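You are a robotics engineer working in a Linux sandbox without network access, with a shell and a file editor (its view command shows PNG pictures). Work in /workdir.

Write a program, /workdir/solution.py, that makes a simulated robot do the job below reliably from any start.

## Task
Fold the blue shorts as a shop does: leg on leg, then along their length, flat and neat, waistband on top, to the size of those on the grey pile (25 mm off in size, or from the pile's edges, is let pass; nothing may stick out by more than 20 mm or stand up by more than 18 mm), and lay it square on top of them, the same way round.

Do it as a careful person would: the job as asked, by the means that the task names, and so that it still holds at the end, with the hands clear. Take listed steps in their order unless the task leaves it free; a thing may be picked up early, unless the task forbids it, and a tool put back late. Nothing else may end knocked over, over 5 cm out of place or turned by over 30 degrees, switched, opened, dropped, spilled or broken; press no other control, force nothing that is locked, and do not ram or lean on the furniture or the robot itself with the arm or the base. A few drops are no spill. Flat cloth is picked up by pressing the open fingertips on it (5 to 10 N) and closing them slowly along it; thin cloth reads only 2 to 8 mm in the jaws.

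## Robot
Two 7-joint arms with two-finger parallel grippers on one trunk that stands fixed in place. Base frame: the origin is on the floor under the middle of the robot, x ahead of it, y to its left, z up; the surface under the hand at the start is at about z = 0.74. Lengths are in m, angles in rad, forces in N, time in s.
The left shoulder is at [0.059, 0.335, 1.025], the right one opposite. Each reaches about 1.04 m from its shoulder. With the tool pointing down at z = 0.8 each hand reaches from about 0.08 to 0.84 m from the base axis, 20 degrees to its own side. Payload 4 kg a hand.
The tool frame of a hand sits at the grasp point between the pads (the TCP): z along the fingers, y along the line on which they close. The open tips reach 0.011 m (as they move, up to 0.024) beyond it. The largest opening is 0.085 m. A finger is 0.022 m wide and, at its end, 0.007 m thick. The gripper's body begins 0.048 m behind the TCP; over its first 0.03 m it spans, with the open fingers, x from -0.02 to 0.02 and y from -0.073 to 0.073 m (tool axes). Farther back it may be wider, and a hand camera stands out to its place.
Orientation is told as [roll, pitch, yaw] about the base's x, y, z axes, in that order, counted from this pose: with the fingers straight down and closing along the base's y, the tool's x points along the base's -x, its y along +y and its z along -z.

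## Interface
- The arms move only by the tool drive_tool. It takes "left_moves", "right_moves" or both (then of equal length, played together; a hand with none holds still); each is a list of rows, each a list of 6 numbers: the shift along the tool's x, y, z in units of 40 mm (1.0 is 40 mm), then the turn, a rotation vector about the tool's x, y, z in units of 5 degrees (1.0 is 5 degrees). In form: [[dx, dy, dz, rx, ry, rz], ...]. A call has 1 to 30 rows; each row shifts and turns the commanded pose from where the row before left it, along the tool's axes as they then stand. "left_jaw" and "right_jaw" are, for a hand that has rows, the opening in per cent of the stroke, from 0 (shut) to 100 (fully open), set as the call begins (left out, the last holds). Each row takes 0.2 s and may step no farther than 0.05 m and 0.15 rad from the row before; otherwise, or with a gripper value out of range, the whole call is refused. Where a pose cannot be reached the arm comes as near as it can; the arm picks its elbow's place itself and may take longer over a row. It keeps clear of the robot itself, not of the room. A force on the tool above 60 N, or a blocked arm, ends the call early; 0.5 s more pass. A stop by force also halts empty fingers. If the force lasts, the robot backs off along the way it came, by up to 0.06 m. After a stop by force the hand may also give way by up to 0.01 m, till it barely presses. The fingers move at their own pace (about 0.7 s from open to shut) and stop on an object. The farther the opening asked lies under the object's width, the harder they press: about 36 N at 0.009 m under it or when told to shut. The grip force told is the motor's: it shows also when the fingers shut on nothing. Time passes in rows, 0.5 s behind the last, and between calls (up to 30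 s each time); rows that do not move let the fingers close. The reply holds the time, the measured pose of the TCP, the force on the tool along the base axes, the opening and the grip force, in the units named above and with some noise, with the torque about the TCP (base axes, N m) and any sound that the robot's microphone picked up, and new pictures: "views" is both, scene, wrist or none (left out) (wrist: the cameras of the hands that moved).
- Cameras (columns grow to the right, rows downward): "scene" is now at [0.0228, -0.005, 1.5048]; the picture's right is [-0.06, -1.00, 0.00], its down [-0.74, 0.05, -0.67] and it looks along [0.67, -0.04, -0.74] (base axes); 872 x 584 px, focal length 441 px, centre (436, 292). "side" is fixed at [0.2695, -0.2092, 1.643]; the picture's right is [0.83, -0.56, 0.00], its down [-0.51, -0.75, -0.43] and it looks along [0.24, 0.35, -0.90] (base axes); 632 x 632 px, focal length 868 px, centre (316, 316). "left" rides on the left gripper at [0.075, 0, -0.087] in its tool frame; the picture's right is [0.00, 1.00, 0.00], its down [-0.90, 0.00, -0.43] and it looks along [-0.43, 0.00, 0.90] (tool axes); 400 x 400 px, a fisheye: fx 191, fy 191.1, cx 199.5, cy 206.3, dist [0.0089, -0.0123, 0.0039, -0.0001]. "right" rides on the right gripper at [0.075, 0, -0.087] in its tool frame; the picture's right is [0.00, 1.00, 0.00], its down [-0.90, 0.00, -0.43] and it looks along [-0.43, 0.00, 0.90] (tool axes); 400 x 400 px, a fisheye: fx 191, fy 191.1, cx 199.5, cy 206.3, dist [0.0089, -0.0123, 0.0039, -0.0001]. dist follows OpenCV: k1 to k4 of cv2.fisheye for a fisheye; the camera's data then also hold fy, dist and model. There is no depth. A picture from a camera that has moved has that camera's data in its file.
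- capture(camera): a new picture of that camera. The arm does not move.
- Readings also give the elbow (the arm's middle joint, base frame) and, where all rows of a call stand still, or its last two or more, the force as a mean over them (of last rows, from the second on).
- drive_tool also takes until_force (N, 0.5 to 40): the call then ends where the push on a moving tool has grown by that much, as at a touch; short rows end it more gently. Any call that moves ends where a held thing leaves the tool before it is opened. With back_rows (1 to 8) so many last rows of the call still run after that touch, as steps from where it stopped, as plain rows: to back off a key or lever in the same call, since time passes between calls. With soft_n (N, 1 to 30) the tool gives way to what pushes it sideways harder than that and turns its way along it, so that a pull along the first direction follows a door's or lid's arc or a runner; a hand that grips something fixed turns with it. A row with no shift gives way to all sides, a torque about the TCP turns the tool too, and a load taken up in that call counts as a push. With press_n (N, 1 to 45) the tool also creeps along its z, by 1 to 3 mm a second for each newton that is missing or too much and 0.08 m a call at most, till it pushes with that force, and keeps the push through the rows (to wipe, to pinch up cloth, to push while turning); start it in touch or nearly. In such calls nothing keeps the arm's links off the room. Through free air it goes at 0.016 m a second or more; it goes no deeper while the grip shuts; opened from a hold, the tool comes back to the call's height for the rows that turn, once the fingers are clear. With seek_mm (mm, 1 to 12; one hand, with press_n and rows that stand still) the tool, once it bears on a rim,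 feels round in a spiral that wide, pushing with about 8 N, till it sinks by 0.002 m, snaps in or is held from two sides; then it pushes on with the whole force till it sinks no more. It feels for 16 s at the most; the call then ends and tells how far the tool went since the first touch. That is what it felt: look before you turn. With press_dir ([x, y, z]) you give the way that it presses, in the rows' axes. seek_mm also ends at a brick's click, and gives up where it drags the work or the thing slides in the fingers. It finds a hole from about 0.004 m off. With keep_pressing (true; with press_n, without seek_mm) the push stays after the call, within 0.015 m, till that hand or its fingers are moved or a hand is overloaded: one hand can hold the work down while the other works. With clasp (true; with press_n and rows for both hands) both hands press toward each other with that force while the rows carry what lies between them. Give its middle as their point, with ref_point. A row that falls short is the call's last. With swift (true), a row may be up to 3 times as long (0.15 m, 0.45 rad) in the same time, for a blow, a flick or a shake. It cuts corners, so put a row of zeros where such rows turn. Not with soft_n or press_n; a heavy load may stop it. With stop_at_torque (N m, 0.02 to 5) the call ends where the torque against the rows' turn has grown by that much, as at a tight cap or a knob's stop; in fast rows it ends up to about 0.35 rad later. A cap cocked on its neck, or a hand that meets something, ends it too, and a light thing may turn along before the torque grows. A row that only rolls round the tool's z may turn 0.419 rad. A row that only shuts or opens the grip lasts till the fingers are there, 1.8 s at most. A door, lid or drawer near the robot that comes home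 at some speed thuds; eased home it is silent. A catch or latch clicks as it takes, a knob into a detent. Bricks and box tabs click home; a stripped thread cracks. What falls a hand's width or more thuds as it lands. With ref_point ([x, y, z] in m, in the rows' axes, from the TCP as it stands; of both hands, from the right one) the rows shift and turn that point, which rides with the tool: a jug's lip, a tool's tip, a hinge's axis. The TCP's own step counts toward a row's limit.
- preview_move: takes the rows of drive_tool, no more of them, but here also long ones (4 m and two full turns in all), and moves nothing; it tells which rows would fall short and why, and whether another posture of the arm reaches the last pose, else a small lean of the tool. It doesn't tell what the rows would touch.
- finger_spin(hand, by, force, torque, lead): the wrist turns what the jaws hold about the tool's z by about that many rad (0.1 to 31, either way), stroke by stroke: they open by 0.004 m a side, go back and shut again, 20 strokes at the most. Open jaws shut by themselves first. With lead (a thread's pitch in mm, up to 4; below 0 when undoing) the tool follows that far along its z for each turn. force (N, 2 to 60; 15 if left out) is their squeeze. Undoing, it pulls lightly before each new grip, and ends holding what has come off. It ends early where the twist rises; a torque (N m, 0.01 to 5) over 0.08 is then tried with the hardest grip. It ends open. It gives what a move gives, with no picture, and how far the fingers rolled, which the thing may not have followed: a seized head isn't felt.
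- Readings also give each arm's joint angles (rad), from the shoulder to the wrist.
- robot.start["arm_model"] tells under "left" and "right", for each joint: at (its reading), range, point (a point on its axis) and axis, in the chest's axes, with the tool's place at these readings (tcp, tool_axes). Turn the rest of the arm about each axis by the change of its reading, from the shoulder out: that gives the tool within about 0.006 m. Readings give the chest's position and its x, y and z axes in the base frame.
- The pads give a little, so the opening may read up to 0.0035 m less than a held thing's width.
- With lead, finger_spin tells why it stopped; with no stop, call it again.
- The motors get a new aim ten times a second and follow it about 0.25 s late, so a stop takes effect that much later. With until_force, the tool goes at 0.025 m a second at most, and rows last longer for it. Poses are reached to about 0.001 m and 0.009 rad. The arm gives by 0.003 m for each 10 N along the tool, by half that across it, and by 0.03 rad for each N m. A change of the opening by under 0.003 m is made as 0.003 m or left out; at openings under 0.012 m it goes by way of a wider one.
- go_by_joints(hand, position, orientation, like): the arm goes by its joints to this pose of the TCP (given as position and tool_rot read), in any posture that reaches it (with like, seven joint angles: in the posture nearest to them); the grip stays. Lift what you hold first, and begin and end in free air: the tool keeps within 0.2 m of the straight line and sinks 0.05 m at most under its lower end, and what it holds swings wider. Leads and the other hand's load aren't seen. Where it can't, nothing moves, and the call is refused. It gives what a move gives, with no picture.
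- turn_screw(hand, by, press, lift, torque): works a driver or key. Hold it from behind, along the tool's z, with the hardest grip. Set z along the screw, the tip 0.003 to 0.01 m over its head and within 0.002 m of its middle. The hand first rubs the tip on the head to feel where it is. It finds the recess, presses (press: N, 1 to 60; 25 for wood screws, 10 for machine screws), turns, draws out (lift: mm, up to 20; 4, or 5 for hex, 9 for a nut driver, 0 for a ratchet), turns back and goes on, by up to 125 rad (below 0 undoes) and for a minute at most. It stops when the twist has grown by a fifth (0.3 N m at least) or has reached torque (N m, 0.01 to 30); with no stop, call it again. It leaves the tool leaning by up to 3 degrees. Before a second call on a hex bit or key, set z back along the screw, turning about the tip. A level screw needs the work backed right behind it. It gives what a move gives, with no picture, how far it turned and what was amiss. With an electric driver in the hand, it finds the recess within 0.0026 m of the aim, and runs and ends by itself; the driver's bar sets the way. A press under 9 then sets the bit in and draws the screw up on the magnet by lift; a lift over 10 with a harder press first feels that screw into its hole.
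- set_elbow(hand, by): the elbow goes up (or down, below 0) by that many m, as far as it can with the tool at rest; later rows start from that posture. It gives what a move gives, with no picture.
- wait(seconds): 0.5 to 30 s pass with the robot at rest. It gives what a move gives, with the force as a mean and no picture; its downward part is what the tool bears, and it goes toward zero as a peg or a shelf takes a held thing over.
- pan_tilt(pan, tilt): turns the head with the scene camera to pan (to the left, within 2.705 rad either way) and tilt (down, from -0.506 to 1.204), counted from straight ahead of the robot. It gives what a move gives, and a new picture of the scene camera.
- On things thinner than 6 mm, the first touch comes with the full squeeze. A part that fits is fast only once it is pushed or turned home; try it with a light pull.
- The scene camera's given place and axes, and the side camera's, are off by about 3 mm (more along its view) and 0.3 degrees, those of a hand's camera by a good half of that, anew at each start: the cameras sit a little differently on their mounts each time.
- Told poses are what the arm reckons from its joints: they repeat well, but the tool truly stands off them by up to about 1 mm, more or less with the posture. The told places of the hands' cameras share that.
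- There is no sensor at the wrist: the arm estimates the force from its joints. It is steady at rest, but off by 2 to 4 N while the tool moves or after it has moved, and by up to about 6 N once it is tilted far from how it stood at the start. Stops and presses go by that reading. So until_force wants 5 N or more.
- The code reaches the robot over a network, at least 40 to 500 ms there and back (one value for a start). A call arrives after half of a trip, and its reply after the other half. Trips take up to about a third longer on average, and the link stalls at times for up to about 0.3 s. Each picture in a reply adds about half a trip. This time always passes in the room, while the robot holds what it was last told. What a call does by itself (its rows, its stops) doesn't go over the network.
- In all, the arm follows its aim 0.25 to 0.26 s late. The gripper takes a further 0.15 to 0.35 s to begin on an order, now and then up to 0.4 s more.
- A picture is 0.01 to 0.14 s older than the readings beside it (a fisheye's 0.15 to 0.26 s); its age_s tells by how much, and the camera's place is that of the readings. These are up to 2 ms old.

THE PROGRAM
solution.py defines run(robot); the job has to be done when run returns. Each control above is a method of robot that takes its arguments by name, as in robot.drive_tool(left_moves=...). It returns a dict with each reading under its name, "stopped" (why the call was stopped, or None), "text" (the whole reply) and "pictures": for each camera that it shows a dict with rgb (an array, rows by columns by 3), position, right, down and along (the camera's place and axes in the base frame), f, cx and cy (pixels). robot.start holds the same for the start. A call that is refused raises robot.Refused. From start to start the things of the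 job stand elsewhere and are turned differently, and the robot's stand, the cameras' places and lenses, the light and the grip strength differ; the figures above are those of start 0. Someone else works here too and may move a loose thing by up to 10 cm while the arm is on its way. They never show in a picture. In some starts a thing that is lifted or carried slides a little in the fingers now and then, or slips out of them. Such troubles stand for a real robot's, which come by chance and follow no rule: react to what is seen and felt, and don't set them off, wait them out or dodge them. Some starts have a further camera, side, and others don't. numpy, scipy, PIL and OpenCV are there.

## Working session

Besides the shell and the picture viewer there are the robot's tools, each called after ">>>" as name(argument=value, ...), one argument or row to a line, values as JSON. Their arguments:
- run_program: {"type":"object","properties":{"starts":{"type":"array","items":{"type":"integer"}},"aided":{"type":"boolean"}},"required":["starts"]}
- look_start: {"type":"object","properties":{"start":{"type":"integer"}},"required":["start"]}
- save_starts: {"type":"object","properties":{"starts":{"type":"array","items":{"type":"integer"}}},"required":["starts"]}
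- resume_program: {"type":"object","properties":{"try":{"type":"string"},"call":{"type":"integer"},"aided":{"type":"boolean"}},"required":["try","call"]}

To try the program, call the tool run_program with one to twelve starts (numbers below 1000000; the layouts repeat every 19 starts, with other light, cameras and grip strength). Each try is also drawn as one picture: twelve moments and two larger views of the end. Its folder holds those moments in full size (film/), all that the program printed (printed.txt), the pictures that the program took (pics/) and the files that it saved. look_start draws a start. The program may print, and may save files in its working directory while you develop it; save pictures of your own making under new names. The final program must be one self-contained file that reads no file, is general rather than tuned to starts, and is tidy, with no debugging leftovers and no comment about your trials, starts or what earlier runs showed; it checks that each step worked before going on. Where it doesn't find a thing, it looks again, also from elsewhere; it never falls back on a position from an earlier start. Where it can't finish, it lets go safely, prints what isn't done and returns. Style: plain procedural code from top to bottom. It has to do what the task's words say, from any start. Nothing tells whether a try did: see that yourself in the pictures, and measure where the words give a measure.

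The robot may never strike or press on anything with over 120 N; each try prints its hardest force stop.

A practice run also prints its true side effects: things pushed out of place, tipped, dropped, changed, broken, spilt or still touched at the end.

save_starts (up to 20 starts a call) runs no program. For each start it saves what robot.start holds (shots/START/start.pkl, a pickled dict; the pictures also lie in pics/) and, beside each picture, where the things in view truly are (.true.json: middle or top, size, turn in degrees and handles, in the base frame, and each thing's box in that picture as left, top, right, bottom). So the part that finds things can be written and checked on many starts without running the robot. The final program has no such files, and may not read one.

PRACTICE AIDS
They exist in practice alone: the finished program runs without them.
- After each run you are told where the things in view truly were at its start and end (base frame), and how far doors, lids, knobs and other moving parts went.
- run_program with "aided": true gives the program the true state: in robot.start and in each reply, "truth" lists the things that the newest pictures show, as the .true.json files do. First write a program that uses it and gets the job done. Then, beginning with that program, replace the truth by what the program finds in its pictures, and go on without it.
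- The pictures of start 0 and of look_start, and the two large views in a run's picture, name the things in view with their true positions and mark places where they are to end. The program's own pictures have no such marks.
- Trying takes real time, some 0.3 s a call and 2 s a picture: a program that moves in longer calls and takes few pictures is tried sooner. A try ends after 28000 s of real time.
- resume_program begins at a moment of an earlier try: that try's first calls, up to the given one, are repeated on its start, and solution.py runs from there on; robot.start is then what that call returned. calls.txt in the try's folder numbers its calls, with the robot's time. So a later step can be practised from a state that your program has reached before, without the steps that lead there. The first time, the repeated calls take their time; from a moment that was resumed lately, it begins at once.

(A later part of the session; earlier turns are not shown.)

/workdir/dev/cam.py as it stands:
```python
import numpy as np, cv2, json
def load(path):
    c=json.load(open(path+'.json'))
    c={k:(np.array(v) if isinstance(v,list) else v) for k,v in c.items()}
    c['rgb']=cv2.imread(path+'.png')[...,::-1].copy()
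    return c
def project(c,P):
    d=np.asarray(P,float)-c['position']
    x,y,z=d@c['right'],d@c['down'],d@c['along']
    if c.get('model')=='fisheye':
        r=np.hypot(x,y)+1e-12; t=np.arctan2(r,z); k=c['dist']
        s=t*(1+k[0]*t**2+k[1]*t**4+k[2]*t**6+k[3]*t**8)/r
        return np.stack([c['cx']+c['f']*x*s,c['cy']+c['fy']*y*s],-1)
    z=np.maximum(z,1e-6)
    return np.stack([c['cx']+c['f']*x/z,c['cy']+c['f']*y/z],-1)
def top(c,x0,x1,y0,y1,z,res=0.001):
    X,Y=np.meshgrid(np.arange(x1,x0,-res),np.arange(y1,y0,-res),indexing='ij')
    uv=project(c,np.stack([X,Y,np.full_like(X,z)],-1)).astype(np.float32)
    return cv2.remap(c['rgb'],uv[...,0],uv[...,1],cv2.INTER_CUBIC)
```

```bash
cd /workdir; ls runs | tail -30; for d in runs/033_start*; do echo $d; grep -h SETUP $d/log.txt | head -1; done; cat dev/lim.py dev/x7.py; cat dev/fake.py; cat dev/dry0.py; cat dev/t_dry.py
```

```text
030_start70
030_start71
030_start73
030_start74
030_start75
031_start41
032_start77
032_start79
032_start80
032_start81
032_start82
032_start84
032_start85
032_start86
032_start87
032_start89
032_start91
032_start93
033_start100
033_start101
033_start103
033_start104
033_start105
033_start106
033_start107
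033_start108
033_start110
033_start112
033_start96
033_start99
runs/033_start100
[5| 19.2|  35] SETUP {} {'turn': np.float64(0.0), 'near': np.float64(0.37195569230769077), 'left': np.float64(0.39861430769230594), 'pile': array([ 0.58947896, -0.53807168,  0.12648698]), 'edge': np.float64(-0.3671535457689996), 'waist': np.float64(0.3919556923076908), 'middle': np.float64(0.07861430769230593), 'lane': np.float64(0.5519556923076907)}
runs/033_start101
[5| 19.1|  33] SETUP {} {'turn': np.float64(0.0), 'near': np.float64(0.21629880873593016), 'left': np.float64(0.3920949702183955), 'pile': array([ 0.50158191, -0.52383056,  0.33190333]), 'edge': np.float64(-0.33297520038218176), 'waist': 0.385, 'middle': np.float64(0.0720949702183955), 'lane': 0.48}
runs/033_start103
[5| 18.7|  32] SETUP {} {'turn': np.float64(0.0), 'near': np.float64(0.325600894632206), 'left': np.float64(0.7001000662690513), 'pile': array([ 0.56378988, -0.38916835, -0.19222083]), 'edge': np.float64(-0.21025119243572699), 'waist': 0.385, 'middle': np.float64(0.149748807564273), 'lane': np.float64(0.5056008946322059)}
runs/033_start104
[5| 18.7|  34] SETUP {} {'turn': np.float64(-0.008726646259971648), 'near': np.float64(0.32222924177254175), 'left': np.float64(0.8066527594560212), 'pile': array([ 0.5816362 , -0.18453258,  0.19194296]), 'edge': np.float64(-0.0004519465948367439), 'waist': 0.385, 'middle': np.float64(0.35954805340516327), 'lane': np.float64(0.5022292417725418)}
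runs/033_start105
[5| 16.9|  30] SETUP {} {'turn': np.float64(0.0), 'near': np.float64(0.4797662337662332), 'left': np.float64(0.4435338266384763), 'pile': array([ 0.69568928, -0.5918587 , -0.12240301]), 'edge': np.float64(-0.4205426979955582), 'waist': np.float64(0.4997662337662332), 'middle': np.float64(0.12353382663847629), 'lane': np.float64(0.6597662337662331)}
runs/033_start106
[5| 20.4|  35] SETUP {} {'turn': np.float64(0.008726646259971648), 'near': np.float64(0.3682033224798489), 'left': np.float64(0.43396496410969), 'pile': array([ 0.64062312, -0.59899192, -0.143407  ]), 'edge': np.float64(-0.4299024224636552), 'waist': np.float64(0.3882033224798489), 'middle': np.float64(0.09256265798387911), 'lane': np.float64(0.5482033224798488)}
runs/033_start107
[5| 19.7|  35] SETUP {} {'turn': np.float64(0.0), 'near': np.float64(0.36885589383295503), 'left': np.float64(0.39257673692427697), 'pile': array([ 0.62602755, -0.60005547, -0.29851614]), 'edge': np.float64(-0.41125092283405407), 'waist': np.float64(0.38885589383295505), 'middle': np.float64(0.07257673692427696), 'lane': np.float64(0.5488558938329551)}
runs/033_start108
[5| 18.2|  34] SETUP {} {'turn': np.float64(0.008726646259971648), 'near': np.float64(0.31381040939113625), 'left': np.float64(0.8778411256238339), 'pile': array([ 0.63111947, -0.08758596,  0.09526396]), 'edge': np.float64(0.07308426449554875), 'waist': 0.385, 'middle': np.float64(0.4330842644955487), 'lane': np.float64(0.49381040939113624)}
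runs/033_start110
[5| 17.2|  29] SETUP {} {'turn': np.float64(0.0), 'near': np.float64(0.31665066445183465), 'left': np.float64(0.5967051495016596), 'pile': array([ 0.64475104, -0.48758668,  0.41951423]), 'edge': np.float64(-0.2906321167227697), 'waist': 0.385, 'middle': 0.09, 'lane': np.float64(0.49665066445183464)}
runs/033_start112
[5| 19.6|  32] SETUP {} {'turn': np.float64(0.0), 'near': np.float64(0.21850424504744748), 'left': np.float64(0.8831241884468108), 'pile': array([ 0.46836279, -0.10512572, -0.40708809]), 'edge': np.float64(0.0915770956398824), 'waist': 0.385, 'middle': np.float64(0.45157709563988235), 'lane': 0.48}
runs/033_start96
[5| 18.2|  32] SETUP {} {'turn': np.float64(0.0), 'near': np.float64(0.2698859756595594), 'left': np.float64(0.5457133055623606), 'pile': array([ 0.6012038 , -0.53668043,  0.33581398]), 'edge': np.float64(-0.34552122157172993), 'waist': 0.385, 'middle': 0.09, 'lane': 0.48}
runs/033_start99
[5| 17.3|  34] SETUP {} {'turn': np.float64(0.0), 'near': np.float64(0.22236209073310892), 'left': np.float64(0.4974554330443552), 'pile': array([ 0.4134718 , -0.46999428, -0.02269719]), 'edge': np.float64(-0.3109705991949857), 'waist': 0.385, 'middle': 0.09, 'lane': 0.48}
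# ---- practice only
TIME_LIMIT = 400
V['hangview'] = {'views': 'scene'}
def side_views(robot):
    pile = ROOM['pile']
    park(robot)
    Q = [hand_pose('left', [*placed([x, y], pile), z], pile[2], 1.45 * heading(pile[2] - np.pi / 2)) for x, y, z in ((-0.075, 0.36, 0.95), (-0.075, 0.3, 0.835), (-0.16, 0.3, 0.835))]
    say('SIDE', *Q)
    move(robot, {'left': Q[:2]}, speed=0.4, hold=1, views='wrist', left_jaw=100)
    move(robot, {'left': Q[2:]}, hold=1, views='wrist')
    move(robot, {'left': [shifted(Q[2], 0.15)]})
    park(robot)
_inspect = inspect
def inspect(robot):
    try: _inspect(robot)
    finally: attempt(side_views, robot)
# ---- practice only
TIME_LIMIT, LAST_RESTART = 480, 330
V.pop('hangview', None)
_wide = lay_wide
def lay_wide(robot, shake=False):
    first = not V.get('wide'); V['wide'] = 1
    shake = shake or (first and (start_number() in (100, 103, 105, 108) or start_number() < 19))
    if shake: say('SHAKE')
    _wide(robot, shake)
"""Kinematic stand-in for the robot, to catch Python errors and unreachable poses offline."""
import sys, os, pickle, importlib.util, json
import numpy as np, cv2
from scipy.spatial.transform import Rotation as Rot
def loadsol():
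    spec = importlib.util.spec_from_file_location('solution', '/workdir/solution.py'); m = importlib.util.module_from_spec(spec); spec.loader.exec_module(m); return m
class Fake:
    class Refused(Exception): pass
    def __init__(s, start, pile):
        s.start = pickle.load(open('/workdir/shots/%d/start.pkl' % start, 'rb'))
        s.p = {h: np.array(s.start[h + '_position']) for h in ('left', 'right')}
        s.R = {h: Rot.from_euler('xyz', s.start[h + '_tool_rot']).as_matrix() @ np.diag([-1., 1, -1]) for h in s.p}
        s.w = {h: 0.085 for h in s.p}; s.t = 0; s.pile = pile
    def reply(s):
        r = dict(t=s.t, stopped=None, text='', pictures=dict(s.start['pictures']), truth=[s.pile])
        for h in s.p:
            r[h + '_position'] = s.p[h].tolist(); r[h + '_tool_rot'] = Rot.from_matrix(s.R[h] @ np.diag([-1., 1, -1])).as_euler('xyz').tolist()
            r[h + '_force'] = [0, 0, 0]; r[h + '_gripper_width'] = s.w[h]; r[h + '_joint angles'] = [-1.25, 0.62, -1.3, 1.4, 0.6, 1.6, 0.]
        return r
    def drive_tool(s, swift=False, **kw):
        n = set(); track = {h: [(s.p[h], s.R[h])] for h in s.p}
        for h in s.p:
            rows = kw.get(h + '_moves')
            if rows is None:
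                assert h + '_jaw' not in kw; continue
            n.add(len(rows)); assert 1 <= len(rows) <= 30
            for r in rows:
                d, a = np.array(r[:3]) * 0.04, np.radians(5) * np.array(r[3:])
                k = 3 if swift else 1
                assert np.linalg.norm(d) <= 0.05 * k and np.linalg.norm(a) <= 0.15 * k, (d, a, swift)
                s.p[h] = s.p[h] + s.R[h] @ d; s.R[h] = s.R[h] @ Rot.from_rotvec(a).as_matrix(); track[h].append((s.p[h], s.R[h]))
            if h + '_jaw' in kw: s.w[h] = max(0.004, kw[h + '_jaw'] * 0.00085)
        assert len(n) == 1
        from clear import clearance
        at = lambda h, i: track[h][min(i, len(track[h]) - 1)]
        c = min(clearance({h: at(h, i)[0] for h in s.p}, {h: at(h, i)[1] for h in s.p}) for i in range(max(n) + 1))
        if c[0] < 0.135: open('log.txt', 'a').write('   CLOSE %.3f %s %s\n' % (c[0], {h[0]: np.round(s.p[h], 2).tolist() for h in s.p}, c[1:]))
        s.t += 0.2 * n.pop() + 0.8
        return s.reply()
    def go_by_joints(s, hand, position, orientation, like):
        s.p[hand] = np.array(position); s.R[hand] = Rot.from_euler('xyz', orientation).as_matrix() @ np.diag([-1., 1, -1]); s.t += 2
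        return s.reply()
    def pan_tilt(s, pan, tilt): s.t += 1; return s.reply()
    def capture(s, camera): s.t += 0.3; return s.reply()
def polymask(m, P):
    im = np.zeros(m.GX.shape, np.uint8)
    cv2.fillPoly(im, [np.round(np.stack([(m.GY[0, 0] - P[:, 1]) / m.RES, (m.GX[0, 0] - P[:, 0]) / m.RES], -1)).astype(np.int32)], 1)
    return im > 0

# ---- dry run: the arms go through the motions above the cloth, with made-up masks
def polymask(P):
    im = np.zeros(GX.shape, np.uint8)
    cv2.fillPoly(im, [np.round(np.stack([(GY[0, 0] - P[:, 1]) / CELL, (GX[0, 0] - P[:, 0]) / CELL], -1)).astype(np.int32)], 1)
    return im > 0
FLAT = np.vstack([SEAM, INSEAM, INSEAM[-2::-1] * MIRROR, SEAM[::-1] * MIRROR, SEAM[:1]])
DRY = {'mask': None}
_mask, _drive, _hang, _letgo, _legs, _length, _pile, _note = shorts_mask, drive, hang_and_lay, let_go, fold_legs, fold_length, lay_on_pile, note
shorts_mask = lambda c, z=0.746: _mask(robot_start['pictures']['scene'], 0.76) if DRY['mask'] is None else DRY['mask']
tension = lambda: 0
def note(r):
    _note(r)
    for h in HANDS: STATE[h + '_gripper_width'] = 0.008
    return r
def drive(robot, poses, **options):
    options.pop('press_n', None)
    if options.get('views') in ('both', 'scene') : options.pop('views')
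    lift = lambda q: np.array([q[0], q[1], max(q[2], FLOOR), *q[3:]])
    for h in poses:
        if np.linalg.norm(lift(AIM[h]) - AIM[h]) > 0: AIM[h] = lift(AIM[h])
    r = _drive(robot, {h: [lift(q) for q in qs] for h, qs in poses.items()}, **options)
    if STATE['short']: say('SHORT', *[(h, np.round(qs[-1], 3).tolist()) for h, qs in poses.items()])
    for h, qs in poses.items():
        if not STATE['short'] and not r['stopped']: AIM[h] = qs[-1].copy()
    return r
def hang_and_lay(robot, ends, trail, length, *a, **k):
    _hang(robot, ends, trail, length, *a, **k)
    mid = np.mean([tip(h)[:2] for h in ends], 0)
    if len(ends) == 1:
        q = mid + heading(trail) * 0.58; e = np.array([.05, 0])
        DRY['mask'] = polymask(np.array([mid, (mid + q) / 2 + e, q, (mid + q) / 2 - e]))
    else:
        wide = 'swing' not in k
        DRY['pose'] = np.array([*(mid + on_table(0.41 if wide else -0.024, 0)), ROOM['turn'] + np.pi * wide])
        DRY['mask'] = polymask(placed(FLAT, DRY['pose']))
def fold_legs(robot):
    _legs(robot); DRY['mask'] = polymask(placed(HALF, DRY['pose']))
def fold_length(robot):
    _length(robot); DRY['mask'] = polymask(placed(FOLDED, np.array([*placed([0.42, -0.155], DRY['pose']), DRY['pose'][2]])))
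_push = push_pile
def push_pile(robot, goal):
    on = DRY.get('on'); _push(robot, goal); DRY['pile'] = goal
    if on: DRY['mask'] = polymask(placed(FOLDED, goal))
def lay_on_pile(robot):
    _pile(robot); DRY['on'] = 1; DRY['mask'] = polymask(placed(FOLDED, ROOM['pile']))
_run = run
def run(robot):
    global robot_start
    robot_start = robot.start
    _run(robot)
FLOOR = 0.
import sys, os; sys.path.insert(0, '/workdir/dev')
from fake import *
from multiprocessing import Pool
piles = {0:(.49,-.463,-97),1:(.601,-.548,-71),2:(.115,-.87,-135),3:(.586,-.747,-105),4:(.409,-.483,-91),5:(.597,-.554,-82),6:(.504,-.535,-70),7:(.455,-.498,-98),8:(.564,-.405,-100),9:(.588,-.185,-79),10:(.711,-.601,-96),11:(.648,-.611,-98),12:(.638,-.619,-107),13:(.643,-.095,-84),14:(.689,-.47,-66),15:(.646,-.5,-66),16:(.646,-.542,-101),17:(.475,-.107,-112),18:(.618,-.442,-90)}
def one(s):
    m = loadsol()
    d = '/tmp/fake/x_start%d' % s; os.makedirs(d, exist_ok=True); os.chdir(d)
    if os.path.exists('log.txt'): os.remove('log.txt')
    x, y, a = piles[s]
    rb = Fake(s, dict(name='folded grey shorts', centre=[x, y, .764], yaw=a))
    m.find_pile = lambda c: (m.DRY.get('pile', np.array([x + .01, y, np.radians(a + 90)])), .2)
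    try: m.run(rb)
    except Exception as e:
        import traceback; return '%d CRASH %s' % (s, traceback.format_exc()[-700:])
    L = open('log.txt').read().split('\n')
    return '%d t=%.0f calls %d\n' % (s, rb.t, m.STATE['n']) + '\n'.join('    ' + l[:170] for l in L if any(k in l for k in ('NO ', 'drawn', 'hem', 'LOST', 'END', 'GOAL', 'CLOSE', 'PUSH', 'BACK')))
if __name__ == '__main__':
    for r in Pool(2).map(one, [int(a) for a in sys.argv[1:]] or range(19)): print(r)
```

```bash
cd /workdir/dev; cat stage.py; cat ed.py; python3 - <<'E'
import json,glob
for s in range(19):
    L=json.load(open('/workdir/shots/%d/pics/000_scene.true.json'%s)) if glob.glob('/workdir/shots/%d/pics/000_scene.true.json'%s) else None
    if L is None: print(s, glob.glob('/workdir/shots/%d/*/*'%s)[:8]); continue
    L = L if isinstance(L,list) else L.get('things',L)
    print(s,[(o['name'][:12],[round(v,2) for v in o['centre']],o.get('size')) for o in L if 'blue' in o['name']])
from PIL import Image
ims=[Image.open(glob.glob('/workdir/shots/%d/pics/*scene.png'%s)[0]) for s in (9,13,17,8)]
W,H=ims[0].size
o=Image.new('RGB',(2*W,2*H))
for i,im in enumerate(ims): o.paste(im,((i%2)*W,(i//2)*H))
o.save('v.png')
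E
```

```text
"""stage.py RUN TAG [cam] [offset] [starts]: montage of the picture taken at each log line holding TAG"""
import sys, glob, re, os, numpy as np, cv2
sys.path.insert(0, '/workdir/dev')
from cam import *
def events(d):
    groups = sorted({int(os.path.basename(f).split('_')[0]) for f in glob.glob(d + '/pics/*.png') if re.match(r'\d+_', os.path.basename(f))})
    L = open(d + '/log.txt').read().split('\n')
    if any('PIC' in l for l in L):
        calls = [int(l[1:].split('|')[0]) for l in L if ' PIC' in l]
        return L, dict(zip(calls, groups[len(groups) - len(calls):]))
    calls = sorted({int(l[1:].split('|')[0]) for l in L if 'views=' in l or 'TRUTH' in l})
    return L, dict(zip(calls[::-1], groups[::-1]))
def tile(ims, cols):
    while len(ims) % cols: ims.append(np.zeros_like(ims[0]))
    return np.vstack([np.hstack(ims[i:i + cols]) for i in range(0, len(ims), cols)])
if __name__ == '__main__':
    run, tag = sys.argv[1:3]
    cam = sys.argv[3] if len(sys.argv) > 3 else 'scene'
    off = int(sys.argv[4]) if len(sys.argv) > 4 else 0
    dirs = ['runs/%s_start%s' % (run, s) for s in sys.argv[5].split(',')] if len(sys.argv) > 5 else sorted(glob.glob('runs/%s_start*' % run), key=lambda d: int(d.split('start')[1]))
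    half = float(os.environ.get('HALF', 0.37)); px = int(os.environ.get('PX', 440)); ims = []
    for d in dirs:
        if not os.path.exists(d + '/log.txt'): continue
        L, ev = events(d)
        for l in L:
            if re.search(tag, l):
                n = int(l[1:].split('|')[0])
                cs = [k for k in sorted(ev) if os.path.exists('%s/pics/%03d_%s.png' % (d, ev[k], cam))]
                before = [k for k in cs if k <= n]
                i = len(before) - 1 + off
                if not 0 <= i < len(cs): continue
                c = load('%s/pics/%03d_%s' % (d, ev[cs[i]], cam))
                if os.environ.get('RAW'):
                    im = cv2.resize(c['rgb'], (px, px * c['rgb'].shape[0] // c['rgb'].shape[1]), interpolation=cv2.INTER_CUBIC)
                else:
                    t = top(c, 0.1, 1.2, -1.1, 0.9, 0.745, 0.01).astype(float)
                    m = ((t[..., 2] - t[..., 0]) / (t[..., 2] + t[..., 0] + 12) > 0.13) & (t[..., 2] > t[..., 1])
                    ii, jj = np.nonzero(m)
                    x, y = (1.2 - 0.01 * np.median(ii), 0.9 - 0.01 * np.median(jj)) if len(ii) else (0.6, 0)
                    im = cv2.resize(top(c, x - half, x + half, y - half, y + half, float(os.environ.get('Z', 0.745)), 2 * half / px), (px, px))
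                    im = np.clip(im.astype(float) * float(os.environ.get('GAIN', 1.25)), 0, 255).astype(np.uint8)
                im = np.ascontiguousarray(im)
                cv2.putText(im, '%s #%d' % (d.split('start')[1], cs[i]), (4, 18), 0, 0.6, (255, 0, 0), 2)
                ims.append(im)
    cv2.imwrite(os.environ.get('OUT', 'dev/v.png'), tile(ims, int(os.environ.get('COLS', 4)))[..., ::-1])
def sub(f, a, b):
    f = '/workdir/dev/' + f
    s = open(f).read(); assert s.count(a) == 1, (f, a, s.count(a)); open(f, 'w').write(s.replace(a, b))
def between(f, a, b, new):
    f = '/workdir/dev/' + f
    s = open(f).read(); assert s.count(a) == 1, (a, s.count(a)); i = s.index(a); j = s.index(b, i)
    open(f, 'w').write(s[:i] + new + s[j:])
0 [('blue shorts', [0.49, -0.05, 0.77], None)]
1 [('blue shorts', [0.49, -0.05, 0.77], None)]
2 [('blue shorts', [0.49, -0.59, 0.77], None)]
3 [('blue shorts', [0.53, -0.23, 0.77], None)]
4 [('blue shorts', [0.48, -0.09, 0.77], None)]
5 [('blue shorts', [0.64, -0.23, 0.77], None)]
6 [('blue shorts', [0.41, -0.2, 0.77], None)]
7 [('blue shorts', [0.51, -0.07, 0.77], None)]
8 [('blue shorts', [0.53, 0.15, 0.77], None)]
9 [('blue shorts', [0.57, 0.18, 0.77], None)]
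10 [('blue shorts', [0.68, -0.21, 0.77], None)]
11 [('blue shorts', [0.55, -0.18, 0.77], None)]
12 [('blue shorts', [0.65, -0.24, 0.77], None)]
13 [('blue shorts', [0.59, 0.29, 0.77], None)]
14 [('blue shorts', [0.61, -0.14, 0.77], None)]
15 [('blue shorts', [0.52, -0.01, 0.77], None)]
16 [('blue shorts', [0.61, -0.16, 0.77], None)]
17 [('blue shorts', [0.49, 0.29, 0.77], None)]
18 [('blue shorts', [0.56, -0.09, 0.77], None)]
```

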